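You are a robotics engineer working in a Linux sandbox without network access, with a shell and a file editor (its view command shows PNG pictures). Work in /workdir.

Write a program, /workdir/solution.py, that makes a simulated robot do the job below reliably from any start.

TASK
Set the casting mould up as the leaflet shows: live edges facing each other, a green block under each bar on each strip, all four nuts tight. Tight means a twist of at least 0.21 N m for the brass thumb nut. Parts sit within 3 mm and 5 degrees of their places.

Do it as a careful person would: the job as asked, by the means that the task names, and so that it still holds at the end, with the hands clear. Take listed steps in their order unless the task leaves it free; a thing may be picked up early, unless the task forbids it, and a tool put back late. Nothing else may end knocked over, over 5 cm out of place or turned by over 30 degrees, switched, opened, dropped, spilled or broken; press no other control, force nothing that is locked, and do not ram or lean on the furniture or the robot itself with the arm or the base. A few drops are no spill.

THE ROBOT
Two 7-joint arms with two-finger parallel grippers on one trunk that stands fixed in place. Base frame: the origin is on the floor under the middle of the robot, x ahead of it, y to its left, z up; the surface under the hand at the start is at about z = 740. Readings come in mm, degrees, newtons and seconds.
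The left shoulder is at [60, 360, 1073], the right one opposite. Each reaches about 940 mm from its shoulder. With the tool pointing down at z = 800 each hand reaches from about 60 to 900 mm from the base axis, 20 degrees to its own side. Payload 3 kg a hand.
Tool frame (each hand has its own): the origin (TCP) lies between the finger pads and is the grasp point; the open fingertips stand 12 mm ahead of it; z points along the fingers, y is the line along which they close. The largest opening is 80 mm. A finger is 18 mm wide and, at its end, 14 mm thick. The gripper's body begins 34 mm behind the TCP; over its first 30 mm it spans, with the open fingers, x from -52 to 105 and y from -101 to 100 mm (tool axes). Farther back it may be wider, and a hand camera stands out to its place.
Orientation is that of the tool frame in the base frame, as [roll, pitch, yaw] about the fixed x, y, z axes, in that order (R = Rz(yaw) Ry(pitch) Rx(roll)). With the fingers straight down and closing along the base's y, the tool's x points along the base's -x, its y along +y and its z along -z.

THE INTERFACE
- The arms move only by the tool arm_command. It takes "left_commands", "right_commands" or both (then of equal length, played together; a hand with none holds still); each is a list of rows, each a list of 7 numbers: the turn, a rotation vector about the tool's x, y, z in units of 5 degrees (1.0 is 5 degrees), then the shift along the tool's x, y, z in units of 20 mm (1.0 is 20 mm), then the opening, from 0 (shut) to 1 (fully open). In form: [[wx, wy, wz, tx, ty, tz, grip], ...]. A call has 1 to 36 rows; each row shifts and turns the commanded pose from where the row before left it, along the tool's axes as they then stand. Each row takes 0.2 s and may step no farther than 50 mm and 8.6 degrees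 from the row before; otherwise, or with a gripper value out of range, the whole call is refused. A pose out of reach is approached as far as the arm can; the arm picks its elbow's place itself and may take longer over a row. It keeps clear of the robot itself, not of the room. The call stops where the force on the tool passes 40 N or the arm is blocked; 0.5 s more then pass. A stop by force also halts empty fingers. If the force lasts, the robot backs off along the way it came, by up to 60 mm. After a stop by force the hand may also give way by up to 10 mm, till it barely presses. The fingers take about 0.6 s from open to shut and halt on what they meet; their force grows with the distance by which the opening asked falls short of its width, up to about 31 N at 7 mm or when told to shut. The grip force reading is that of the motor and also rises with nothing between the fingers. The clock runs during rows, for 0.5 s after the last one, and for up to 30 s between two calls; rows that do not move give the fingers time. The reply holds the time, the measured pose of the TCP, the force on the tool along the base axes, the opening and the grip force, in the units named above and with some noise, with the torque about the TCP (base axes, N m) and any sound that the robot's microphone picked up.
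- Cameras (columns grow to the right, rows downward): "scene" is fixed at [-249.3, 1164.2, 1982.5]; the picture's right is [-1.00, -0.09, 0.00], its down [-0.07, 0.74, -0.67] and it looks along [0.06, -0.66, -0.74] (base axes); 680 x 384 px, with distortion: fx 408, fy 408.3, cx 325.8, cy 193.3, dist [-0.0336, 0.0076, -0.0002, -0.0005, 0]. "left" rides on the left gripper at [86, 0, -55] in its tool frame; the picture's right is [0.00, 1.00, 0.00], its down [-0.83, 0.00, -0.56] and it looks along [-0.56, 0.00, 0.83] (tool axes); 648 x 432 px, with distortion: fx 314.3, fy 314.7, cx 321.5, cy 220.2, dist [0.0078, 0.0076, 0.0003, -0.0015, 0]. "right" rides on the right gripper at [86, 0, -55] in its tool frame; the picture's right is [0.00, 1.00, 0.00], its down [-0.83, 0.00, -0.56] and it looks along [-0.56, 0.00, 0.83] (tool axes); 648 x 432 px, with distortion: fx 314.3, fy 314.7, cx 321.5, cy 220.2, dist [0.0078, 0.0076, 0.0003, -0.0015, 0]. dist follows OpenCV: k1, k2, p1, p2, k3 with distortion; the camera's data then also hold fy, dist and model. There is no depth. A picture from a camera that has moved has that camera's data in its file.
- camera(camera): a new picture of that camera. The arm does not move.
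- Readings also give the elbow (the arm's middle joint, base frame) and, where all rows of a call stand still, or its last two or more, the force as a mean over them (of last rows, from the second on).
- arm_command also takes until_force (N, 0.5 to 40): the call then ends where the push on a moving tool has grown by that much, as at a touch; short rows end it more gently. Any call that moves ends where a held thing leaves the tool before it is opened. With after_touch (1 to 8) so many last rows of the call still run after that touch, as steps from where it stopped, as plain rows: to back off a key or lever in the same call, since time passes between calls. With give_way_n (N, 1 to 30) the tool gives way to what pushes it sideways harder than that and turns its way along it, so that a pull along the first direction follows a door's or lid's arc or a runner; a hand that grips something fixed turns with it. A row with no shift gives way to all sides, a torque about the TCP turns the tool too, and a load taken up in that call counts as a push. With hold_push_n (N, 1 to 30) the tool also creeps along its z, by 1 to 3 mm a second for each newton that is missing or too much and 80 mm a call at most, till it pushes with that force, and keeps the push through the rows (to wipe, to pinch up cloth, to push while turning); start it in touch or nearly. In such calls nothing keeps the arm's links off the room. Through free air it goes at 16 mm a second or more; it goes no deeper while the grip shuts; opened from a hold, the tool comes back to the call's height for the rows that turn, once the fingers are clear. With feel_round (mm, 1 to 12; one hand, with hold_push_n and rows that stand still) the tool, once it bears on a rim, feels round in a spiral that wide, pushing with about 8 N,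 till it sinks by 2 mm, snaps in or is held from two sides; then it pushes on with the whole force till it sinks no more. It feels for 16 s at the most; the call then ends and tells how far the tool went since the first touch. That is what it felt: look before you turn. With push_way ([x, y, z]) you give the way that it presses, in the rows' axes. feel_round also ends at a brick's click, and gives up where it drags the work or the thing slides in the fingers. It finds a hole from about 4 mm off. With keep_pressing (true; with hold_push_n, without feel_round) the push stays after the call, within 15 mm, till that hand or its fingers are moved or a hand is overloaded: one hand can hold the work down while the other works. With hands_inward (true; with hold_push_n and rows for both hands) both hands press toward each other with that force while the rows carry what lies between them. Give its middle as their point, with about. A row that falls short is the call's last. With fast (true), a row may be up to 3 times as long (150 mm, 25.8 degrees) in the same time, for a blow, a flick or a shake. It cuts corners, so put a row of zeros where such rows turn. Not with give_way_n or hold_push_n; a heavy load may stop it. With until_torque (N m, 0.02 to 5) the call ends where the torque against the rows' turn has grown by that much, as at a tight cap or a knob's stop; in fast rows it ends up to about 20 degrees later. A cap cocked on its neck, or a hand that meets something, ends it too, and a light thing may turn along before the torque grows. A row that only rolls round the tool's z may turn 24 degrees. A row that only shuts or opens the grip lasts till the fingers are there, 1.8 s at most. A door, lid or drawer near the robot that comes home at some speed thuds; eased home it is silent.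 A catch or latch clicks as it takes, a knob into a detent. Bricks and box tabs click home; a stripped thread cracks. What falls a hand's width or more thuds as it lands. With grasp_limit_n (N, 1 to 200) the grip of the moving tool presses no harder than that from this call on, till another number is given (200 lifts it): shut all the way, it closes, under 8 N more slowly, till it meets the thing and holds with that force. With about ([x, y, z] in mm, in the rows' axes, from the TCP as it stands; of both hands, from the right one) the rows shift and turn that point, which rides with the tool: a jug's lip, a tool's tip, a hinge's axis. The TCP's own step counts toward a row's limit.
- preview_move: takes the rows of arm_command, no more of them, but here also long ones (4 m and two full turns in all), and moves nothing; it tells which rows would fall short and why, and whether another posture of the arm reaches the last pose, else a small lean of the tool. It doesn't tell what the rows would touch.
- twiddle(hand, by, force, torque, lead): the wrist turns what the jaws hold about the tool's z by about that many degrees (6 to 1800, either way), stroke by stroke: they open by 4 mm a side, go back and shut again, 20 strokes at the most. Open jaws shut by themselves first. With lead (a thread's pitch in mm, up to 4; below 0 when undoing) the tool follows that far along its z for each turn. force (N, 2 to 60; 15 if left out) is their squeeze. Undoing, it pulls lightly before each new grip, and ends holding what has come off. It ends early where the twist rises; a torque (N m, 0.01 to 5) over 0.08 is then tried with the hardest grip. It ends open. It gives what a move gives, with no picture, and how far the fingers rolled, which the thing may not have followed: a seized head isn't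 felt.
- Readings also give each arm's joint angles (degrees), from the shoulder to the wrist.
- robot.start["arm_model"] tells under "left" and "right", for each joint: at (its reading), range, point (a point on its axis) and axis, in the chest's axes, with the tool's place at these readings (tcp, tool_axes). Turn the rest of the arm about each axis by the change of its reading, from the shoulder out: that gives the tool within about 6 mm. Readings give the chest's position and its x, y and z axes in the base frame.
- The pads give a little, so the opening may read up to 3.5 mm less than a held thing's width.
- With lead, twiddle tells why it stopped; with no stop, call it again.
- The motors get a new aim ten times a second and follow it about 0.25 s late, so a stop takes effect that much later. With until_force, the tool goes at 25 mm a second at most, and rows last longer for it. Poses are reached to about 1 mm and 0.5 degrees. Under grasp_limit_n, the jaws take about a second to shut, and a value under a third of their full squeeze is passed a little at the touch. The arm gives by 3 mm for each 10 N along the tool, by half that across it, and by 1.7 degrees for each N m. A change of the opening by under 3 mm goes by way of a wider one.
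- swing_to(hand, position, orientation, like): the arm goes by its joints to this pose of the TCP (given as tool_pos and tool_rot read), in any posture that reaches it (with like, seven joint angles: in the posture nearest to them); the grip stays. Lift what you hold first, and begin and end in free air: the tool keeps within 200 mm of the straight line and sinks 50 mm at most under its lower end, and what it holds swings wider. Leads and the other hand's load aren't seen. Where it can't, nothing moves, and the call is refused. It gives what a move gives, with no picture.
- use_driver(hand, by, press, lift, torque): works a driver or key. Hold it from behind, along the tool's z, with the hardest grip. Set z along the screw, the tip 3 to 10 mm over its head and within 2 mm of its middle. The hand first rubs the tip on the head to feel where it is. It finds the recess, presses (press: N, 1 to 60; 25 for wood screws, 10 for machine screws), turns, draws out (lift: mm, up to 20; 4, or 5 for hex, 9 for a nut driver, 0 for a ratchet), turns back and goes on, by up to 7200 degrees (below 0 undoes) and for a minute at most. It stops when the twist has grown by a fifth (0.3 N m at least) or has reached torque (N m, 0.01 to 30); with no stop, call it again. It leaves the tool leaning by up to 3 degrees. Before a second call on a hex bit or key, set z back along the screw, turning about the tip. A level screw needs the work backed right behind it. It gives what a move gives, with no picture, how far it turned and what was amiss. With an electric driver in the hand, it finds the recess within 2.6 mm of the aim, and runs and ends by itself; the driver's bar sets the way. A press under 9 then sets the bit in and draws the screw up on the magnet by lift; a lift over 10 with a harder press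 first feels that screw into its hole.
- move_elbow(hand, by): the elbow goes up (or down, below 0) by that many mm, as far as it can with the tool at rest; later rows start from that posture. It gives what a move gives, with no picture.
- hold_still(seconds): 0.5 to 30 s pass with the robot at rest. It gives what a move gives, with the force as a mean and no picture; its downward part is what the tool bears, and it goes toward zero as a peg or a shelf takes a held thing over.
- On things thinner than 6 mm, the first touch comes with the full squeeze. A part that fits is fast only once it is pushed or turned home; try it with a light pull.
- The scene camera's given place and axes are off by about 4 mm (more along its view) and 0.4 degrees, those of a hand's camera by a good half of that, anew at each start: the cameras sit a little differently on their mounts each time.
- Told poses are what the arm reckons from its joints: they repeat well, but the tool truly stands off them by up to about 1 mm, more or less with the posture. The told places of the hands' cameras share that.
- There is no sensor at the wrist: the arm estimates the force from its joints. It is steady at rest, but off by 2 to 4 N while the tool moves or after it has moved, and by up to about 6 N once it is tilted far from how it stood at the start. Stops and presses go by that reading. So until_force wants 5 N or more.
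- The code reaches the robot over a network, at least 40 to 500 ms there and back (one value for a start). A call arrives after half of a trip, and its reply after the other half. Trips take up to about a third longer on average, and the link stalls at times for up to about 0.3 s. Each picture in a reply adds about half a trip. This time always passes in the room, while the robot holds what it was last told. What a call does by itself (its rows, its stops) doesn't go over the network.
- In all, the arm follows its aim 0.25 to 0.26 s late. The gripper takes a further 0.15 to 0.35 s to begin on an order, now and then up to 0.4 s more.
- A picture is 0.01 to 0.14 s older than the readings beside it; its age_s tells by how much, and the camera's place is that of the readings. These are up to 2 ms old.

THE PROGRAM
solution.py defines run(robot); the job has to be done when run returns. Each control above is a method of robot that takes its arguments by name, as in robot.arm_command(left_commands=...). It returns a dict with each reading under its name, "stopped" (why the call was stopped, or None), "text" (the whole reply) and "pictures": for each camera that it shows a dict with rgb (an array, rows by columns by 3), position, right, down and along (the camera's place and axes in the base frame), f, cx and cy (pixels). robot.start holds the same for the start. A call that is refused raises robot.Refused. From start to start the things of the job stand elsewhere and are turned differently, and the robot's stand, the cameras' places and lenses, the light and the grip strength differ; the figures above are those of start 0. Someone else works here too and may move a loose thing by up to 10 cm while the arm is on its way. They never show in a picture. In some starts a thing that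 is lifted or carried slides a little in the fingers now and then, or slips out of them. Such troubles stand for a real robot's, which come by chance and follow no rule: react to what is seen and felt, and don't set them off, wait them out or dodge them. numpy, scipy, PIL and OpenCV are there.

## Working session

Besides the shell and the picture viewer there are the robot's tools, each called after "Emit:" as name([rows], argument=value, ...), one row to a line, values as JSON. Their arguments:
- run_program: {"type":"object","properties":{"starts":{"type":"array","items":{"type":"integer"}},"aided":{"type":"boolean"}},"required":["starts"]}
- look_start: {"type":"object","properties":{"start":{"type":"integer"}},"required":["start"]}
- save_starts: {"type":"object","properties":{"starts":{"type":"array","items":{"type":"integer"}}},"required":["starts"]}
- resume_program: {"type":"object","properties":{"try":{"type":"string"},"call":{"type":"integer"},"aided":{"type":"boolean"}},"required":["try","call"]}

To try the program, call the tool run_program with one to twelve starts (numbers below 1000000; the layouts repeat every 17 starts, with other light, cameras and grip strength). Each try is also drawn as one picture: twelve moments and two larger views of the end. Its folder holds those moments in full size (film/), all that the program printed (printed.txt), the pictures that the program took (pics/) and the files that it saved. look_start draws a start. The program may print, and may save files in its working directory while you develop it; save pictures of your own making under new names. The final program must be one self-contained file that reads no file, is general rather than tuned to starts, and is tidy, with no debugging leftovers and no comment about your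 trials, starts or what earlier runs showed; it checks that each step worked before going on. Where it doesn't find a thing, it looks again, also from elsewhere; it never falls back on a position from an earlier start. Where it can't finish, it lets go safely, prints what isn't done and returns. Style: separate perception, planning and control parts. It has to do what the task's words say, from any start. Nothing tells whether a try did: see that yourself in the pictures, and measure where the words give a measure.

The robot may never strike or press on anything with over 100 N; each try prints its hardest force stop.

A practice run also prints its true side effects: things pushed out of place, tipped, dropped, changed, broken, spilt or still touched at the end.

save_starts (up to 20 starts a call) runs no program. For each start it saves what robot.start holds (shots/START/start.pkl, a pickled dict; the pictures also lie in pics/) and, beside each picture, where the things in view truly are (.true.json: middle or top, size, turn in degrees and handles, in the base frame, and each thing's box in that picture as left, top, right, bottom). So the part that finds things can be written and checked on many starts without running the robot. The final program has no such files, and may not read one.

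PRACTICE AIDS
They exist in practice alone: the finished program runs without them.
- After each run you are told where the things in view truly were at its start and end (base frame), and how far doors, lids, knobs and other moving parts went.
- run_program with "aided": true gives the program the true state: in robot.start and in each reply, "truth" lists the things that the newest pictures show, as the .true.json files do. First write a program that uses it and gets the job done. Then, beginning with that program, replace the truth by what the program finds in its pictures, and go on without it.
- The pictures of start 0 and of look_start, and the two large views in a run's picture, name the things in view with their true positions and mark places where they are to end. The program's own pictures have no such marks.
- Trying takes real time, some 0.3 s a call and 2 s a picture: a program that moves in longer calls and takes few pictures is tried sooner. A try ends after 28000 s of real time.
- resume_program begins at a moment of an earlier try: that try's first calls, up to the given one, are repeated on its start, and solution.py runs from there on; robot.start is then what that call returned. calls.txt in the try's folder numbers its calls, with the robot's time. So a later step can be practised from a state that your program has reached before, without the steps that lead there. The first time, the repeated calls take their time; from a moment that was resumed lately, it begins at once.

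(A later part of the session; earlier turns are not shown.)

View /tmp/m0.png

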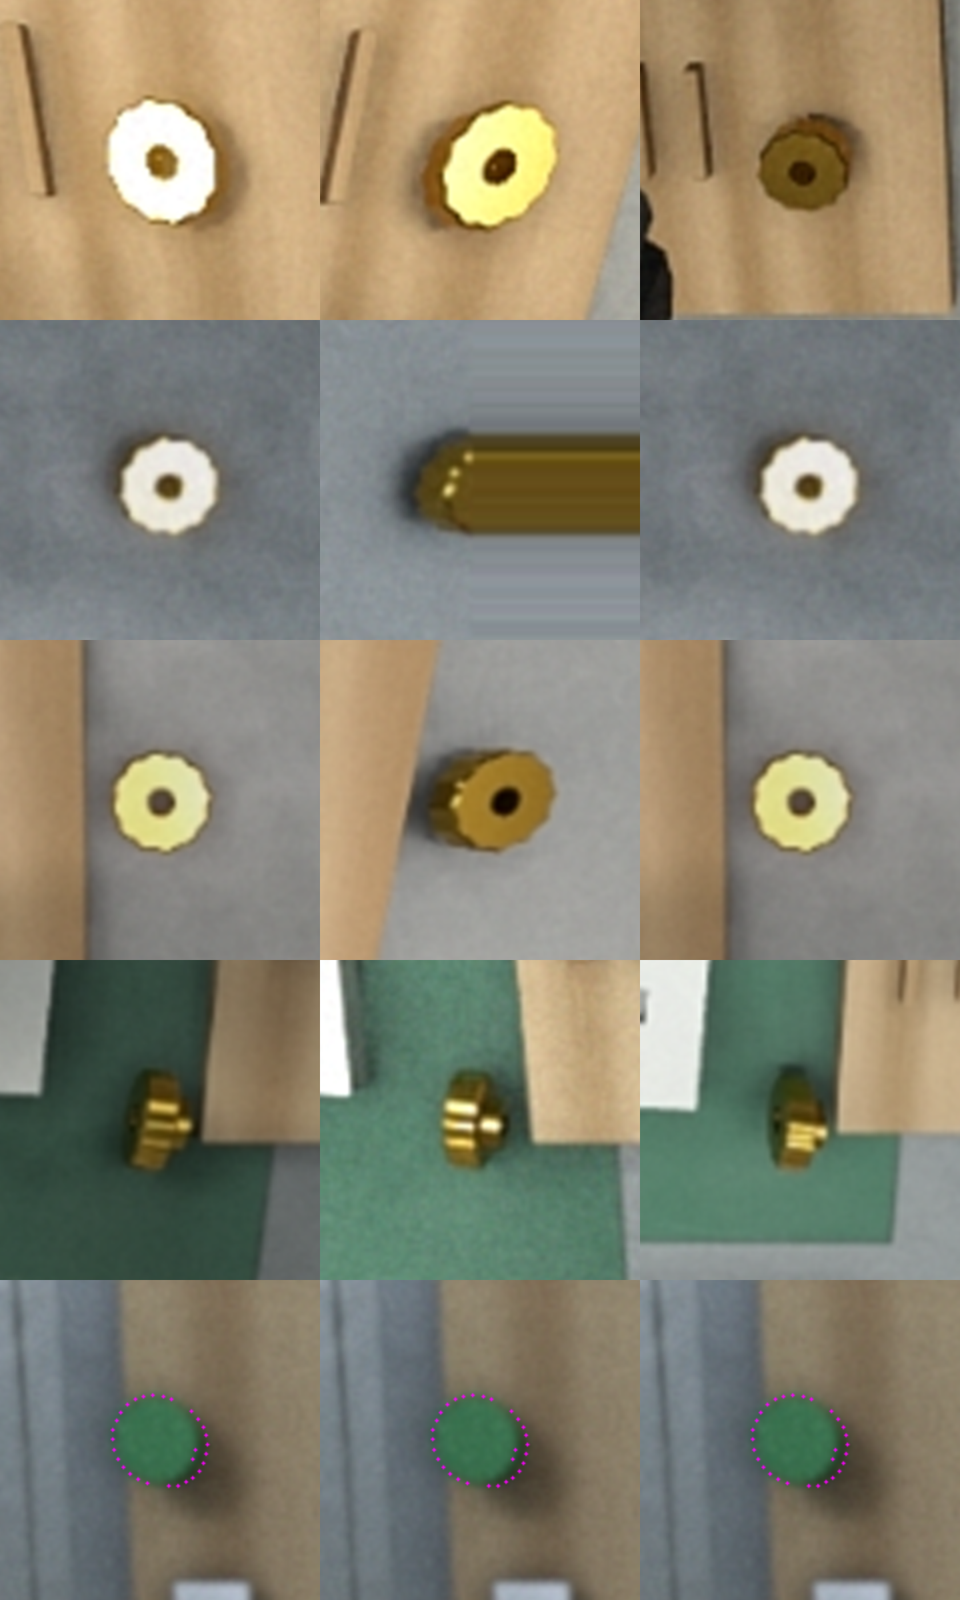

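```bash
cd /workdir; wc -l src/*.py dev/*.py; cat src/00_head.py src/10_geometry.py
```

```text
   14 src/00_head.py
  249 src/10_geometry.py
  304 src/20_vision.py
  171 src/30_search.py
   62 src/50_arm.py
  800 dev/built.py
   36 dev/data.py
   24 dev/dbg.py
   31 dev/exp0.py
   78 dev/exp1.py
   17 dev/exp2.py
   28 dev/exp3.py
   13 dev/exp4.py
   31 dev/lib0.py
   71 dev/meas.py
    9 dev/mont.py
   17 dev/show.py
   33 dev/tdet.py
   14 dev/vt.py
 2002 total
"""Set up the casting mould: strips, long walls, short walls, blocks, bars, nuts.

The file has five parts: geometry, perception, planning, control and the job itself.
Lengths are in mm and angles in degrees; a pose is a 4 x 4 matrix in the robot's base frame.
"""
import itertools
import math
from dataclasses import dataclass, field

import cv2
import numpy as np
from scipy.spatial import ConvexHull
from scipy.spatial.transform import Rotation


# ======================================================================================
# Geometry: poses, and the shapes of the parts and of the gripper
# ======================================================================================

UP = np.array([0.0, 0.0, 1.0])
TABLE_Z = 740.0
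BOARD_HEIGHT = 9.0
PLATE = 18.0
GROOVE_DEPTH = 6.0
STUD_X, STUD_Y, STUD_TOP = 55.0, 77.0, 76.0
STUDS = [(sx * STUD_X, sy * STUD_Y) for sx in (-1, 1) for sy in (-1, 1)]


def shift(x=0.0, y=0.0, z=0.0):
    pose = np.eye(4)
    pose[:3, 3] = x, y, z
    return pose


def turn(x=0.0, y=0.0, z=0.0):
    """The pose of a rotation vector given in degrees."""
    pose = np.eye(4)
    pose[:3, :3] = Rotation.from_rotvec([x, y, z], degrees=True).as_matrix()
    return pose


def inverse(pose):
    result = np.eye(4)
    result[:3, :3] = pose[:3, :3].T
    result[:3, 3] = -pose[:3, :3].T @ pose[:3, 3]
    return result


def transform(pose, points):
    return np.asarray(points, float) @ pose[:3, :3].T + pose[:3, 3]


def rotation_vector(pose):
    return Rotation.from_matrix(pose[:3, :3]).as_rotvec(degrees=True)


def unit(vectors):
    vectors = np.asarray(vectors, float)
    return vectors / np.maximum(np.linalg.norm(vectors, axis=-1, keepdims=True), 1e-9)


def heading(pose):
    """The direction of a pose's x axis, seen from above."""
    return math.degrees(math.atan2(pose[1, 0], pose[0, 0]))


def tilt(pose):
    return math.degrees(math.acos(np.clip(pose[2, 2], -1.0, 1.0)))


def wrap(angle, period=360.0):
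    return (angle + period / 2) % period - period / 2


def distance(a, b):
    return float(np.linalg.norm(a[:3, 3] - b[:3, 3]))


def upright(pose):
    """The pose with its z axis turned straight up by the shortest way."""
    axis = np.cross(pose[:3, 2], UP)
    if np.linalg.norm(axis) < 1e-6:
        axis = pose[:3, 1]
    result = turn(*(unit(axis) * tilt(pose))) @ pose
    result[:3, 3] = pose[:3, 3]
    return result


def rectangle(half_x, half_y, x=0.0, y=0.0):
    return np.array([(-1, -1), (1, -1), (1, 1), (-1, 1)]) * (half_x, half_y) + (x, y)


def circle(radius, count, x=0.0, y=0.0):
    angles = np.arange(count) * 2 * np.pi / count
    return radius * np.c_[np.cos(angles), np.sin(angles)] + (x, y)


def extrude(outline, low, high):
    return np.vstack([np.c_[outline, np.full(len(outline), z)] for z in (low, high)])


class Solid:
    """A convex body, kept as its corners and its bounding planes."""

    def __init__(self, corners):
        self.corners = np.asarray(corners, float)
        self.planes = np.unique(ConvexHull(self.corners).equations.round(6), axis=0)

    def depth_outside(self, points):
        return (points @ self.planes[:, :3].T + self.planes[:, 3]).max(axis=-1)

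    def hides(self, points, eye, margin):
        """Which points are behind or in the body, grown by the margin, as seen from the eye."""
        start = points @ self.planes[:, :3].T + self.planes[:, 3] - margin
        slope = (eye - points) @ self.planes[:, :3].T
        slope = np.where(np.abs(slope) < 1e-9, 1e-9, slope)
        crossing = -start / slope
        enters = np.where(slope < 0, crossing, 0.0).max(axis=1)
        leaves = np.where(slope > 0, crossing, 1.0).min(axis=1)
        return np.maximum(enters, 0.0) < np.minimum(leaves, 1.0)


class Shape:
    """A part in its own frame: convex solids, and sample points along its edges.

    An edge sample holds a point, its tangent, the normals of the two faces that meet there,
    the radius by which the edge is rounded, and whether it is the rim of a recess.
    """

    def __init__(self, size, step):
        self.size = np.array(size, float)
        self.step = step
        self.solids, self.self_hiding, self.coloured = [], [], []
        self.edges = np.zeros((0, 14))

    def add_edge(self, a, b, normal_a, normal_b, radius=0.0, recess=False, step=None):
        a, b = np.asarray(a, float), np.asarray(b, float)
        count = max(1, round(np.linalg.norm(b - a) / (step or self.step)))
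        inset = radius * (np.asarray(normal_a, float) + normal_b)
        points = a + (b - a) * ((np.arange(count) + 0.5) / count)[:, None] - inset
        rest = np.r_[unit(b - a), normal_a, normal_b, radius, recess]
        self.edges = np.vstack([self.edges, np.c_[points, np.tile(rest, (count, 1))]])

    def add_rim(self, outline, z, facing, radius=0.0, recess=False):
        """The border of a level face (outline anticlockwise) that looks up (1) or down (-1)."""
        for a, b in zip(outline, np.roll(outline, -1, axis=0)):
            side = unit([b[1] - a[1], a[0] - b[0], 0.0]) * (-1 if recess else 1)
            step = min(self.step, max(np.linalg.norm(b - a) / 3, 3.5))
            self.add_edge((*a, z), (*b, z), facing * UP, side, radius, recess, step)

    def add_prism(self, outline, low, high, radius=0.0):
        self.add_rim(outline, high, 1, radius)
        self.add_rim(outline, low, -1, radius)
        for before, corner, after in zip(np.roll(outline, 1, axis=0), outline, np.roll(outline, -1, axis=0)):
            first, second = unit(corner - before), unit(after - corner)
            if first[0] * second[1] - first[1] * second[0] > 0.05:
                sharp = first @ second < 0.5
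                self.add_edge((*corner, low), (*corner, high), (first[1], -first[0], 0.0),
                              (second[1], -second[0], 0.0), radius * sharp, step=min(self.step, 5.0))
        self.solids.append(Solid(extrude(outline, low, high)))


def base_shape():
    """The base plate; its origin is the middle of its top face."""
    shape = Shape((290, 190, PLATE), 9.0)
    shape.add_rim(rectangle(145, 95), 0.0, 1)
    shape.add_rim(rectangle(99.4, 49.4), 0.0, 1)
    half = np.array([(125.6, -62.6), (125.6, -49.4), (112.6, -49.4), (112.6, 49.4), (125.6, 49.4), (125.6, 62.6)])
    shape.add_rim(np.vstack([half, -half]), 0.0, 1, recess=True)
    shape.edges[:, 13] = 1.0
    shape.solids = [Solid(extrude(rectangle(145, 95), -PLATE, 0.0))]
    shape.self_hiding = [Solid(extrude(circle(6.0, 8, x, y), 0.0, STUD_TOP)) for x, y in STUDS]
    shape.solids += [Solid(extrude(circle(4.2, 8, x, y), 0.0, STUD_TOP)) for x, y in STUDS]
    shape.coloured = [extrude(rectangle(145, 95), 0.0, 0.0)]
    return shape


def wall_shape(length, slotted):
    """A wall; the long one has two slots in its -y face."""
    shape = Shape((length, 12, 42), 7.0 if slotted else 5.0)
    outline = rectangle(length / 2, 6)
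    if slotted:
        slots = [(x + dx, y) for x in (-106, 106) for dx, y in ((-6.6, -6), (-6.6, -2), (6.6, -2), (6.6, -6))]
        outline = np.vstack([outline[:1], slots, outline[1:]])
    shape.add_prism(outline, -21, 21, radius=0.6)
    shape.coloured = [shape.solids[0].corners]
    return shape


def strip_shape(live_edge):
    """A timber strip with its sawn face at +y and its live edge toward -y."""
    shape = Shape((196, 38, 24), 7.0)
    outline = np.vstack([np.c_[np.r_[-98, np.arange(-84, 85, 12), 98], live_edge], [(98, 19), (-98, 19)]])
    shape.add_prism(outline, -12, 12)
    shape.live_edge = outline[:-2]
    shape.coloured = [extrude(rectangle(98, 14.5, y=4.5), 12, 12)]
    return shape


def bar_shape():
    shape = Shape((184, 22, 12), 6.0)
    shape.add_prism(rectangle(92, 11), -6, 6, radius=0.3)
    for x in (-STUD_Y, STUD_Y):
        for facing in (1, -1):
            shape.add_rim(circle(5.05, 12, x), 6 * facing, facing, recess=True)
    shape.coloured = [extrude(rectangle(70, 11), 6, 6)]
    return shape


def block_shape():
    shape = Shape((24, 24, 22), 4.0)
    shape.add_prism(circle(12.05, 28), -11, 11, radius=0.6)
    shape.coloured = [shape.solids[0].corners]
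    return shape


def nut_shape():
    """A knurled disc with a narrow collar below it."""
    shape = Shape((29, 29, 15), 4.0)
    shape.add_prism(circle(14.1, 28), -2.5, 7.5, radius=0.6)
    shape.add_prism(circle(7.8, 16), -7.5, -2.5)
    shape.edges = shape.edges[(np.abs(shape.edges[:, 2] + 2.5) > 0.01)]
    for facing in (1, -1):
        shape.add_rim(circle(4.3, 12), 7.5 * facing, facing, recess=True)
    shape.self_hiding = [Solid(extrude(circle(12.5, 12), -1.5, 6.0))]
    shape.coloured = [solid.corners for solid in shape.solids]
    return shape


SHAPES = {
    "base": base_shape(),
    "red strip": strip_shape([-11.1, -12.8, -14.8, -16.8, -18.3, -18.9, -18.3, -16.3, -14.0, -13.8, -12.2,
                              -11.1, -10.5, -11.0, -12.0, -14.0, -17.4]),
    "yellow strip": strip_shape([-15.9, -16.7, -17.0, -18.4, -18.8, -15.3, -13.2, -12.2, -11.0, -10.0, -9.9,
                                 -11.2, -13.2, -13.5, -14.7, -16.6, -18.7]),
    "long wall": wall_shape(250, slotted=True),
    "short wall": wall_shape(106, slotted=False),
    "block": block_shape(),
    "bar": bar_shape(),
    "nut": nut_shape(),
}
ROUND = ("block", "nut")


def lowest(kind, pose):
    return min(transform(pose, solid.corners)[:, 2].min() for solid in SHAPES[kind].solids)


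def finger_boxes(opening):
    """The fingers as boxes in the tool frame: rows of middle and half size."""
    gap = opening / 2
    boxes = [(0, gap + 7.0, 2, 9, 7.0, 10), (0, gap + 12, -14, 10, 8, 6), (0, gap + 18, -29, 10.5, 9, 9)]
    return np.array([(x, side * y, z, a, b, c) for side in (-1, 1) for x, y, z, a, b, c in boxes])


HAND_BOXES = np.array([(0, 0, -46, 22, 102, 11), (0, 0, -80, 32, 102, 25), (-41, 0, -67, 12, 18, 20),
                       (91, 0, -68, 18, 14, 17), (55, 0, -88, 25, 8, 12), (0, 0, -170, 55, 55, 65)], float)
BOX_SIGNS = np.array(list(itertools.product((-1, 1), repeat=3)))


def box_corners(boxes):
    return boxes[:, None, :3] + BOX_SIGNS * boxes[:, None, 3:]
```

```bash
cd /workdir; cat src/20_vision.py
```

```text
# ======================================================================================
# Perception, 1: pictures, colours and the fitting of a known shape to its edges
# ======================================================================================

def ramp(values, low, high):
    return np.clip((values - low) / (high - low), 0.0, 1.0)


def colour_map(rgb, kind):
    """For each pixel, how much it looks like the material of a kind of part (0 to 1)."""
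    smooth = cv2.GaussianBlur(rgb, (0, 0), 0.7)
    red, green, blue = np.log(smooth + 6.0).transpose(2, 0, 1)
    warm, yellow = red - green, green - blue
    if kind == "base":
        return ramp(-np.hypot(warm, yellow), -0.24, -0.14) * ramp(smooth[..., 1], 60, 115)
    if kind == "bar":
        return ramp(blue - red, -0.28, -0.14) * ramp(warm, -0.26, -0.16) * ramp(red - blue, -0.45, -0.3)
    if kind.endswith("wall"):
        return ramp(-yellow, 0.14, 0.25) * ramp(-warm, 0.05, 0.2)
    if kind == "block":
        return ramp(yellow - warm / 2, 0.46, 0.6) * ramp(-warm, 0.2, 0.35)
    if kind == "red strip":
        return ramp(warm - yellow / 2, 0.33, 0.46) * ramp(yellow, -0.12, 0.02) * ramp(smooth[..., 0], 30, 55)
    if kind == "yellow strip":
        return ramp(yellow, 0.44, 0.56) * ramp(-warm, -0.5, -0.4) * ramp(warm, 0.03, 0.13) * ramp(smooth[..., 0], 40, 70)
    if kind == "nut":
        glint = ramp(smooth[..., 1], 215, 240) * ramp(yellow, 0.08, 0.2) * ramp(-warm, -0.12, -0.06)
        return np.maximum(ramp(yellow, 0.46, 0.68) * ramp(-warm, -0.55, -0.42) * ramp(warm, -0.25, -0.1), glint)
    if kind == "mat":
        return ramp(yellow - warm / 2, 0.16, 0.24) * ramp(warm / 2 - yellow, -0.56, -0.48) * ramp(-warm, 0.12, 0.2)
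    if kind == "cloth":
        return ramp(warm, 0.38, 0.48) * ramp(yellow, 0.2, 0.28)
    return ramp(red - blue, 0.22, 0.36) * ramp(warm, 0.0, 0.08) * ramp(-warm, -0.45, -0.35)


@dataclass
class Mount:
    """How a hand's camera truly sits, relative to where it is told to be."""
    correction: np.ndarray = field(default_factory=lambda: np.eye(4))
    calibrated: bool = False


class View:
    """A picture of a hand camera with the tool's pose and opening at that moment."""

    def __init__(self, picture, tool, opening, mount):
        self.pixels = np.asarray(picture["rgb"], np.uint8)
        self.height, self.width = self.pixels.shape[:2]
        self.focal = np.array([picture["f"], picture.get("fy", picture["f"])], float)
        self.centre = np.array([picture["cx"], picture["cy"]], float)
        self.distortion = np.asarray(picture.get("dist", np.zeros(5)), float)
        self.told = shift(*picture["position"])
        axes = np.array([picture["right"], picture["down"], picture["along"]], float).T
        self.told[:3, :3] = Rotation.from_matrix(axes).as_matrix()
        self.tool, self.opening, self.mount = tool, opening, mount
        self.rgb = self.pixels.astype(np.float32)
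        self._colours, self._clear = {}, {}

    @property
    def pose(self):
        return self.told @ self.mount.correction

    @property
    def eye(self):
        return self.pose[:3, 3]

    def colour(self, kind):
        if kind not in self._colours:
            self._colours[kind] = colour_map(self.rgb, kind).astype(np.float32)
        return self._colours[kind]

    def project(self, points):
        """Pixels and depths of points given in the base frame."""
        local = transform(inverse(self.pose), points)
        depth = np.maximum(local[..., 2], 1.0)
        x, y = np.clip(local[..., 0] / depth, -4, 4), np.clip(local[..., 1] / depth, -4, 4)
        k1, k2, p1, p2, k3 = self.distortion
        r2 = x * x + y * y
        capped = np.minimum(r2, 2.0)
        scale = 1 + capped * (k1 + capped * (k2 + capped * k3))
        bent = np.stack([x * scale + 2 * p1 * x * y + p2 * (r2 + 2 * x * x),
                         y * scale + 2 * p2 * x * y + p1 * (r2 + 2 * y * y)], axis=-1)
        return bent * self.focal + self.centre, depth

    def paint(self, bodies):
        """The mask of convex bodies, each given by its corners in the base frame."""
        mask = np.zeros((self.height, self.width), np.uint8)
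        for corners in bodies:
            pixels, depth = self.project(corners)
            if (depth > 5.0).sum() >= 3:
                hull = cv2.convexHull(np.round(pixels[depth > 5.0] * 8).astype(np.int32))
                cv2.fillConvexPoly(mask, hull, 1, shift=3)
        return mask

    @property
    def clear(self):
        """The mask of pixels that show neither the fingers nor the picture's border."""
        calibrated = self.mount.calibrated
        if calibrated not in self._clear:
            fingers = self.paint(transform(self.tool, box_corners(finger_boxes(self.opening))))
            grow = 9 if calibrated else 35
            clear = 1 - cv2.dilate(fingers, cv2.getStructuringElement(cv2.MORPH_ELLIPSE, (grow, grow)))
            clear[:4], clear[-3:], clear[:, :3], clear[:, -3:] = 0, 0, 0, 0
            self._clear[calibrated] = clear.astype(np.float32)
        return self._clear[calibrated]

    @staticmethod
    def sample(image, pixels, method=cv2.INTER_LINEAR):
        grid = np.asarray(pixels, np.float32).reshape(len(pixels), -1, 2)
        values = cv2.remap(image, grid, None, method, borderMode=cv2.BORDER_CONSTANT)
        return values.reshape(pixels.shape[:-1] + image.shape[2:])

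    def shows(self, points):
        return self.sample(self.clear, self.project(points)[0]) > 0.99


def hidden_by(things, points, eye, margin):
    """Which points lie behind or right beside the things, given as (kind, pose) pairs."""
    hidden = np.zeros(len(points), bool)
    if not len(points):
        return hidden
    middle = points.mean(axis=0)
    spread = np.linalg.norm(points - middle, axis=1).max()
    for kind, pose in things:
        along = np.clip((pose[:3, 3] - middle) @ (eye - middle) / np.sum((eye - middle) ** 2), 0, 1)
        if np.linalg.norm(pose[:3, 3] - middle - along * (eye - middle)) < spread + SHAPES[kind].size[0]:
            back = inverse(pose)
            for solid in SHAPES[kind].solids:
                hidden |= solid.hides(transform(back, points), transform(back, eye), margin)
    return hidden


def visible_edges(kind, pose, view, others):
    """The edge samples that a view should show: points and tangents in the part's frame,
    the way out of the part, and which of them lie on its outline."""
    shape = SHAPES[kind]
    core, tangent, normal_a, normal_b = (shape.edges[:, i:i + 3] for i in (0, 3, 6, 9))
    radius, recess = shape.edges[:, 12:13], shape.edges[:, 13] > 0
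    eye = transform(inverse(pose), view.eye)
    sight = unit(eye - core)
    facing_a, facing_b = (normal_a * sight).sum(axis=1), (normal_b * sight).sum(axis=1)
    outline = (facing_a * facing_b < 0) & ~recess
    crease = (facing_a > 0.15) & ((facing_b > 0.15) | recess)
    upright_edge = np.abs(tangent[:, 2]) > 0.9
    crease &= ~upright_edge | ((normal_a * normal_b).sum(axis=1) < 0.5)
    middle = unit(normal_a + normal_b)
    across = unit(np.cross(tangent, sight))
    across *= np.where((across * middle).sum(axis=1, keepdims=True) < 0, -1, 1)
    points = core + radius * np.where(outline[:, None], across, middle)
    keep = (outline | crease) & (np.abs((tangent * sight).sum(axis=1)) < 0.96)
    for solid in shape.self_hiding:
        keep &= ~solid.hides(points, eye, 0.0)
    world = transform(pose, points)
    keep &= view.shows(world)
    keep[keep] = ~hidden_by(others, world[keep], view.eye, 2.5 if kind == "base" else 0.8)
    return points[keep], tangent[keep], across[keep], outline[keep]


@dataclass
class Matches:
    """Edge samples of a part with the places where a picture shows those edges."""
    view: View
    points: np.ndarray
    pixels: np.ndarray
    normals: np.ndarray
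    weights: np.ndarray
    outline: np.ndarray
    lengthwise: np.ndarray

    def residuals(self, pose):
        return ((self.view.project(transform(pose, self.points))[0] - self.pixels) * self.normals).sum(axis=1)


def match_edges(kind, pose, view, others, reach):
    """Search across each visible edge, up to `reach` mm, for the step in the picture."""
    points, tangents, outward, outline = visible_edges(kind, pose, view, others)
    if len(points) < 3:
        return None
    pixels, depth = view.project(transform(pose, points))
    along = unit(view.project(transform(pose, points + 0.2 * tangents))[0] - pixels)
    normals = np.c_[along[:, 1], -along[:, 0]]
    out = view.project(transform(pose, points + 0.2 * outward))[0] - pixels
    normals *= np.where((normals * out).sum(axis=1) < 0, -1, 1)[:, None]
    span = np.maximum(reach * view.focal[0] / depth, 2.0)
    spacing = np.maximum(span / 12, 0.4)
    offsets = spacing[:, None] * np.arange(-19, 20)
    line = pixels[:, None] + offsets[..., None] * normals[:, None]
    profile = sum(view.sample(view.rgb, line + side * along[:, None], cv2.INTER_CUBIC) for side in (-1, 0, 1)) / 3
    before, after = profile[:, 3:-7], profile[:, 7:-3]
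    step = np.linalg.norm(after - before, axis=2)
    contrast = step / (np.linalg.norm(after + before, axis=2) / 2 + 40.0)
    colour = view.sample(view.colour(kind), line)
    inside, outside = np.maximum(colour[:, :-10], colour[:, 2:-8]), colour[:, 10:]
    if kind == "base":
        evidence = np.where((before - after).sum(axis=2) > 0, 1.0, 0.0) * (0.2 + inside)
    elif kind == "bar":
        evidence = 0.3 + 0.7 * np.maximum(inside, outside)
    elif kind.endswith("strip"):
        evidence = 0.05 + np.where(outline[:, None], inside * (1 - 0.6 * outside), np.maximum(inside, outside))
    else:
        evidence = np.where(outline[:, None], 0.03 + inside * (1 - 0.8 * outside), 0.5 * np.maximum(inside, outside))
    offsets = offsets[:, 5:-5]
    usable = np.zeros(step.shape, bool)
    usable[:, 1:-1] = (step[:, 1:-1] >= step[:, :-2]) & (step[:, 1:-1] > step[:, 2:])
    usable &= (np.abs(offsets) <= span[:, None]) & (view.sample(view.clear, line[:, 5:-5]) > 0.99)
    strength = usable * np.tanh(contrast / 0.2) * evidence
    best = np.clip((strength * np.exp(-0.7 * (offsets / span[:, None]) ** 2)).argmax(axis=1), 1, step.shape[1] - 2)
    rows = np.arange(len(best))
    left, peak, right = (step[rows, best + i] for i in (-1, 0, 1))
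    fine = np.clip(0.5 * (left - right) / np.minimum(left - 2 * peak + right, -1e-6), -1, 1)
    found = pixels + (offsets[rows, best] + fine * spacing)[:, None] * normals
    return Matches(view, points, found, normals, ramp(strength[rows, best], 0.05, 0.35), outline,
                   np.abs(tangents[:, 0]) > 0.8)


def nudged(pose, step):
    """The pose after a shift (mm) and a turn (degrees) along its own axes."""
    return pose @ shift(*step[:3]) @ turn(*step[3:])


def pose_error(reference, pose):
    relative = inverse(reference) @ pose
    return np.r_[relative[:3, 3], rotation_vector(relative)]


def pose_jacobian(match, pose):
    """How the residuals of the matches change with a nudge of the part's pose."""
    view = match.view
    relative = inverse(view.pose) @ pose
    local = transform(relative, match.points)
    gradient = match.normals * view.focal / local[:, 2:]
    gradient = np.c_[gradient, -(gradient * local[:, :2]).sum(axis=1) / local[:, 2]]
    own = gradient @ relative[:3, :3]
    part = np.c_[own, np.radians(np.cross(match.points, own))]
    camera = -np.c_[gradient, np.radians(np.cross(local, gradient))]
    return part, camera


@dataclass
class Fit:
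    """A part's pose as the pictures show it, and how well they bear it out."""
    pose: np.ndarray
    support: float = 0.0
    count: int = 0
    spread: np.ndarray = field(default_factory=lambda: np.full(6, 99.0))
    score: float = 0.0


def fit_shape(kind, guess, views, freedom, reach=4.0, others=(), mount=None):
    """Refine a pose on the edges in the views. `freedom` is how far it may be off along and about
    its own axes. With a mount, that camera's seat on its hand is refined as well."""
    pose = guess.copy()
    prior = 1.0 / np.r_[freedom, (3.0, 3.0, 3.0, 0.3, 0.3, 0.3) if mount else ()] ** 2
    size = len(prior)
    reaches = [reach] + [reach * 0.6 ** i for i in range(8) if reach * 0.6 ** i > 1.0] + [0.8]
    for reach in reaches:
        matches = [m for m in (match_edges(kind, pose, view, others, reach) for view in views) if m]
        if not matches:
            return Fit(guess)
        for _ in range(3):
            offset = np.r_[pose_error(guess, pose), pose_error(np.eye(4), mount.correction) if mount else ()]
            normal, slope = np.diag(prior), prior * offset
            for match in matches:
                residuals = match.residuals(pose)
                scale = max(0.35, 0.25 * reach * match.view.focal[0] / np.linalg.norm(match.view.eye - pose[:3, 3]))
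                weights = match.weights / (1 + (residuals / scale) ** 2) / max(scale, 0.7) ** 2
                jacobian = np.hstack(pose_jacobian(match, pose))[:, :size]
                normal = normal + jacobian.T @ (jacobian * weights[:, None])
                slope = slope + jacobian.T @ (weights * residuals)
            step = -np.linalg.solve(normal, slope)
            pose = nudged(pose, step[:6])
            if mount:
                mount.correction = nudged(mount.correction, step[6:])
    hits = np.concatenate([(np.abs(m.residuals(pose)) < 1.2) & (m.weights > 0.15) for m in matches])
    votes = np.concatenate([np.where(m.outline | (kind == "base"), 1.0, 0.4) for m in matches])
    lengthwise = np.concatenate([m.lengthwise for m in matches])
    support = float(hits @ votes / (votes.sum() + 2.0))
    if kind not in ROUND and (~lengthwise).sum() > 10:
        support = math.sqrt(support * (hits @ (votes * ~lengthwise) + 1) / (votes @ ~lengthwise + 2))
    return Fit(pose, support, int(hits.sum()), np.sqrt(np.diag(np.linalg.inv(normal)))[:6])


def colour_agreement(kind, pose, views, others=()):
    """The share of the part's picture that has its colour, and of a band around it that has too."""
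    shape = SHAPES[kind]
    sums = np.zeros(4)
    for view in views:
        body = view.paint([transform(pose, solid.corners) for solid in shape.solids])
        if not body.any():
            continue
        x, y, width, height = cv2.boundingRect(body)
        window = np.s_[max(y - 12, 0):y + height + 12, max(x - 12, 0):x + width + 12]
        covered = view.paint([transform(p, solid.corners) for k, p in others for solid in SHAPES[k].solids[k == "base":]])
        valid = view.clear[window] * (1 - cv2.dilate(covered[window], np.ones((3, 3), np.uint8)))
        face = view.paint([transform(pose, corners) for corners in shape.coloured])[window]
        inner = cv2.erode(face, np.ones((3, 3), np.uint8)) * valid
        band = int(np.clip(2.5 * view.focal[0] / np.linalg.norm(view.eye - pose[:3, 3]), 3, 8))
        grown = [cv2.dilate(body[window], np.ones((2 * n + 1, 2 * n + 1), np.uint8)) for n in (1, band + 1)]
        ring = (grown[1] - grown[0]) * valid
        colour = view.colour(kind)[window]
        sums += (colour * inner).sum(), inner.sum(), (colour * ring).sum(), ring.sum()
    return sums[0] / (sums[1] + 10.0), sums[2] / (sums[3] + 10.0)
```

```bash
cd /workdir; cat src/30_search.py src/50_arm.py
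```

```text
# ======================================================================================
# Perception, 2: finding parts in a set of pictures
# ======================================================================================

class Plan:
    """A square grid over a patch of the bench, onto which pictures are laid at a chosen height."""

    def __init__(self, low, high, cell):
        self.low, self.cell = np.array(low, float), cell
        self.xy = np.stack(np.meshgrid(*(np.arange(a, b, cell) for a, b in zip(low, high))), axis=-1)

    def lay(self, views, layer, heights):
        """The mean over the views of what `layer(view)` shows at all of the heights at once."""
        total, weight = 0.0, 0.0
        for view in views:
            pixels = [view.project(np.dstack([self.xy, np.full(self.xy.shape[:2], z)]))[0] for z in heights]
            value = np.min([view.sample(layer(view), p) for p in pixels], axis=0)
            seen = np.min([view.sample(view.clear, p) for p in pixels], axis=0)
            seen = seen / np.sum((self.xy - view.eye[:2]) ** 2 + (view.eye[2] - heights[0]) ** 2 / 2, axis=2)
            seen = seen[..., None] if value.ndim == 3 else seen
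            total, weight = total + seen * value, weight + seen
        return (total / np.maximum(weight, 1e-12)).astype(np.float32)

    def cover(self, things, margin):
        """The mask of cells under the things."""
        mask = np.zeros(self.xy.shape[:2], np.uint8)
        for kind, pose in things:
            for solid in SHAPES[kind].solids:
                cells = (transform(pose, solid.corners)[:, :2] - self.low) / self.cell
                cv2.fillConvexPoly(mask, cv2.convexHull(np.round(cells).astype(np.int32)), 1)
        return cv2.distanceTransform(1 - mask, cv2.DIST_L2, 3) <= margin / self.cell

    def peaks(self, image, template, length, width, count):
        """Where a template of this length and width fits best: (strength, x, y, heading)."""
        rows, columns = image.shape[:2]
        side = int(math.hypot(rows, columns))
        best, angles = np.zeros((rows, columns), np.float32), np.zeros((rows, columns))
        for angle in np.arange(0, 180, max(3.0, 500 / length)) if length > 1.5 * width else (0, 45):
            warp = cv2.getRotationMatrix2D((columns / 2, rows / 2), angle, 1.0)
            warp[:, 2] += (side - columns) / 2, (side - rows) / 2
            turned = cv2.warpAffine(image, warp, (side, side))

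            def means(along, across, *offsets):
                blurred = cv2.blur(turned, (round(along / self.cell) | 1, round(across / self.cell) | 1))
                return [np.roll(blurred, (-round(y / self.cell), -round(x / self.cell)), (0, 1)) for x, y in offsets]

            strength = cv2.warpAffine(template(means, length, width), warp, (columns, rows), flags=cv2.WARP_INVERSE_MAP)
            angles[strength > best] = angle
            best = np.maximum(best, strength)
        found = []
        while len(found) < count and best.max() > 0.1:
            cell = np.unravel_index(best.argmax(), best.shape)
            found.append((float(best[cell]), *self.xy[cell], angles[cell]))
            local = (self.xy - self.xy[cell]) @ turn(z=angles[cell])[:2, :2]
            best[(np.abs(local) < (0.5 * length + 6, 0.5 * width + 9)).all(axis=2)] = 0
        return found


def patch_template(means, length, width):
    """A patch of a colour with none of that colour around it."""
    flanks = means(length, 9, (0, width / 2 + 10), (0, -width / 2 - 10))
    ends = means(9, width, (length / 2 + 10, 0), (-length / 2 - 10, 0))
    return means(length, width, (0, 0))[0] - 0.3 * sum(flanks) - 0.15 * sum(ends)


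def bar_template(means, length, width):
    """A grey band, greyer, lighter or darker than both sides, with a dark spot near each end."""
    band, left, right = means(length - 50, 9, (0, 0), (0, width / 2 + 9), (0, -width / 2 - 9))
    steps = np.stack([band - left, band - right])
    ridge = np.maximum(steps[..., 1].min(axis=0), -steps[..., 1].max(axis=0))
    sides = np.maximum(steps[..., 0].min(axis=0), 0.6 * np.tanh(4 * ridge))
    spots = means(6, 6, (STUD_Y, 0), (STUD_Y - 15, 0), (-STUD_Y, 0), (15 - STUD_Y, 0))
    holes = np.minimum(*((spots[i + 1] - spots[i]) @ (0.3, 1.0) for i in (0, 2)))
    return (band[..., 0] * sides * (0.3 + 0.7 * np.tanh(5 * np.maximum(holes, 0)))).astype(np.float32)


def bar_layer(view):
    return np.dstack([view.colour("bar"), np.log((view.rgb[..., 1] + 20.0) / 140)])


def attitudes(kind, fallen):
    """The ways a part can rest: groups of turns that give the same outline from above."""
    half, over, side = turn(z=180), turn(x=180), turn(x=90)
    if kind in ROUND or kind == "base" or (kind in ("bar", "short wall") and not fallen):
        return [[np.eye(4)]]
    if kind in ("bar", "short wall"):
        return [[np.eye(4)], [side]]
    if not fallen:
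        return [[np.eye(4), half]]
    if kind == "long wall":
        return [[np.eye(4), half], [side, inverse(side)]]
    return [[np.eye(4), half, over, half @ over], [inverse(side), half @ inverse(side)]]


def judged(kind, fit, views, others):
    """The fit with its score: do both the edges and the colours bear it out?"""
    inside, around = colour_agreement(kind, fit.pose, views, others)
    if kind in ("bar", "base"):
        around = 0.0
    fit.score = fit.support * min(1.0, 0.2 + inside) * (1 - around) * min(1.0, fit.count / 15)
    return fit


def showing(views, point, count):
    """The nearest few views that have the point in their picture."""
    def within(view):
        pixel, depth = view.project(point)
        return depth > 20 and -40 < pixel[0] < view.width + 40 and -40 < pixel[1] < view.height + 40
    return sorted(filter(within, views), key=lambda view: np.linalg.norm(view.eye - point))[:count]


def refit(kind, guess, views, others, play=5.0):
    """Fit a resting part whose pose is known to within about `play` mm."""
    if kind in ROUND:
        freedom = (play, play, play, 8.0, 8.0, 0.01)
    elif kind == "base":
        freedom = (play, play, 0.5, 0.05, 0.05, play / 2)
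    else:
        freedom = (play, play, play / 2, 1.0, 2.0, play / 2)
    return judged(kind, fit_shape(kind, guess, views, freedom, play, others), views, others)


def best_lean(kind, fit, views, others):
    """Try other leans of a nut's or block's axis, unless it clearly fits as it is."""
    if fit.score > 0.85 or fit.score < 0.1:
        return fit
    leans = (30, 60, 90, 130) if kind == "nut" else (35, 90)
    middle, few = shift(*fit.pose[:3, 3]), views[:3]
    turns = [np.eye(4), turn(x=180)] + [turn(z=z) @ turn(x=lean) for lean in leans for z in range(0, 360, 45)]
    rough = [judged(kind, fit_shape(kind, middle @ t, few, (3, 3, 3, 12, 12, 0.01), 2.5, others), few, others)
             for t in turns]
    fits = [refit(kind, f.pose, views, others, 2.0) for f in sorted(rough, key=lambda f: -f.score)[:3]]
    return max([fit] + fits, key=lambda f: f.score - 0.03 * (tilt(f.pose) > 5))


def search(kind, views, plan, known, count, levels=(TABLE_Z, TABLE_Z + BOARD_HEIGHT), fallen=False):
    """Up to `count` parts of a kind that the views show on the plan, apart from the known things."""
    free = ~plan.cover([thing for thing in known if thing[0].endswith("wall") and kind.endswith("wall")], 3)
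    guesses = []
    for turns, level in itertools.product(attitudes(kind, fallen), levels):
        length, width, height = np.abs(turns[0][:3, :3]) @ SHAPES[kind].size
        top = level + height
        if kind == "bar":
            image, template = plan.lay(views, bar_layer, [top]), bar_template
        else:
            heights = [top] if kind == "base" or kind.endswith("strip") else [level + 0.3 * height, top - 1]
            image, template = plan.lay(views, lambda view: view.colour(kind), heights) * free, patch_template
        if kind in ROUND:
            length, width = 0.85 * length, 0.85 * width
        for strength, x, y, angle in plan.peaks(image, template, length, width, count + 3):
            middle = shift(x, y, top if kind == "base" else level + height / 2) @ turn(z=angle)
            guesses += [(strength, middle @ t) for t in turns]
    strengths = sorted((strength for strength, _ in guesses), reverse=True)
    fits = [refit(kind, pose, showing(views, pose[:3, 3], 5), known, 5.0 if kind in ROUND else 8.0)
            for strength, pose in guesses if strength > 0.25 * strengths[0]]
    found = []
    for fit in sorted(fits, key=lambda fit: -fit.score):
        taken = [thing for thing in known if thing[0] != "base"] + [(kind, f.pose) for f in found]
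        if fit.score > 0.1 and not any(overlap(kind, fit.pose, *thing) for thing in taken):
            near = showing(views, fit.pose[:3, 3], 5)
            found.append(best_lean(kind, fit, near, known) if kind in ROUND else refit(kind, fit.pose, near, known, 3.0))
    found = [f for f in found if f.score > 0.3 and TABLE_Z - 6 < lowest(kind, f.pose) < max(levels) + 12]
    return sorted(found, key=lambda fit: -fit.score)[:count]


def overlap(kind, pose, other_kind, other_pose):
    """Whether a part would stand well inside another thing."""
    line = np.outer(np.linspace(-0.4, 0.4, 9), (SHAPES[kind].size[0], 0, 0))
    points = transform(inverse(other_pose) @ pose, line)
    return bool(np.mean(SHAPES[other_kind].solids[0].depth_outside(points) < 5.0) > 0.4)

# ======================================================================================
# Control, 1: one arm with its gripper and camera
# ======================================================================================

FULL_OPENING = 80.0


def rows_between(poses, grip, step=48.0, angle=8.3):
    """Rows of arm_command that lead through the poses, from the first one on."""
    rows = []
    for start, end in zip(poses, poses[1:]):
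        twist = rotation_vector(inverse(start) @ end)
        count = max(1, math.ceil(max(distance(start, end) / step, np.linalg.norm(twist) / angle)))
        for i in range(count):
            axes = (start @ turn(*(twist * i / count)))[:3, :3]
            rows.append([*(twist / count / 5), *(axes.T @ (end[:3, 3] - start[:3, 3]) / count / 20), grip])
    return np.array(rows).tolist()


class Arm:
    """`pose` is where the tool is measured to be, `aim` where it was last sent."""

    def __init__(self, robot, side):
        self.robot, self.side = robot, side
        self.mount = Mount()
        self.grip = 1.0
        self.read(robot.start)
        self.aim = self.pose

    def read(self, reply):
        self.pose = shift(*reply[f"{self.side}_tool_pos"])
        self.pose[:3, :3] = Rotation.from_euler("xyz", reply[f"{self.side}_tool_rot"], degrees=True).as_matrix()
        self.force = np.array(reply[f"{self.side}_force"], float)
        self.torque = np.array(reply[f"{self.side}_torque"], float)
        self.width = reply[f"{self.side}_width"]
        self.joints = np.array(reply[f"{self.side}_joint angles"], float)
        self.stopped, self.text = reply.get("stopped"), reply.get("text", "")

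    def send(self, rows, **options):
        for first in range(0, len(rows), 36):
            self.read(self.robot.arm_command(**{f"{self.side}_commands": rows[first:first + 36]}, **options))
            if self.stopped:
                break

    def move(self, *poses, step=48.0, rest=0, **options):
        """Go through the poses; False if something stopped the arm."""
        self.send(rows_between([self.aim, *poses] + [poses[-1]] * rest, self.grip, step), **options)
        self.aim = self.pose if self.stopped else poses[-1]
        return not self.stopped

    def reaches(self, *poses):
        rows = rows_between([self.aim, *poses], self.grip, 400.0, 60.0)
        return "every row is in reach" in self.robot.preview_move(**{f"{self.side}_commands": rows})["text"]

    def open_to(self, width, **options):
        self.grip = float(np.clip(width / FULL_OPENING, 0.0, 1.0))
        self.move(self.aim, rest=1, **options)

    def look(self):
        picture = self.robot.camera(camera=self.side)["pictures"][self.side]
        return View(picture, self.pose, self.width, self.mount)
```

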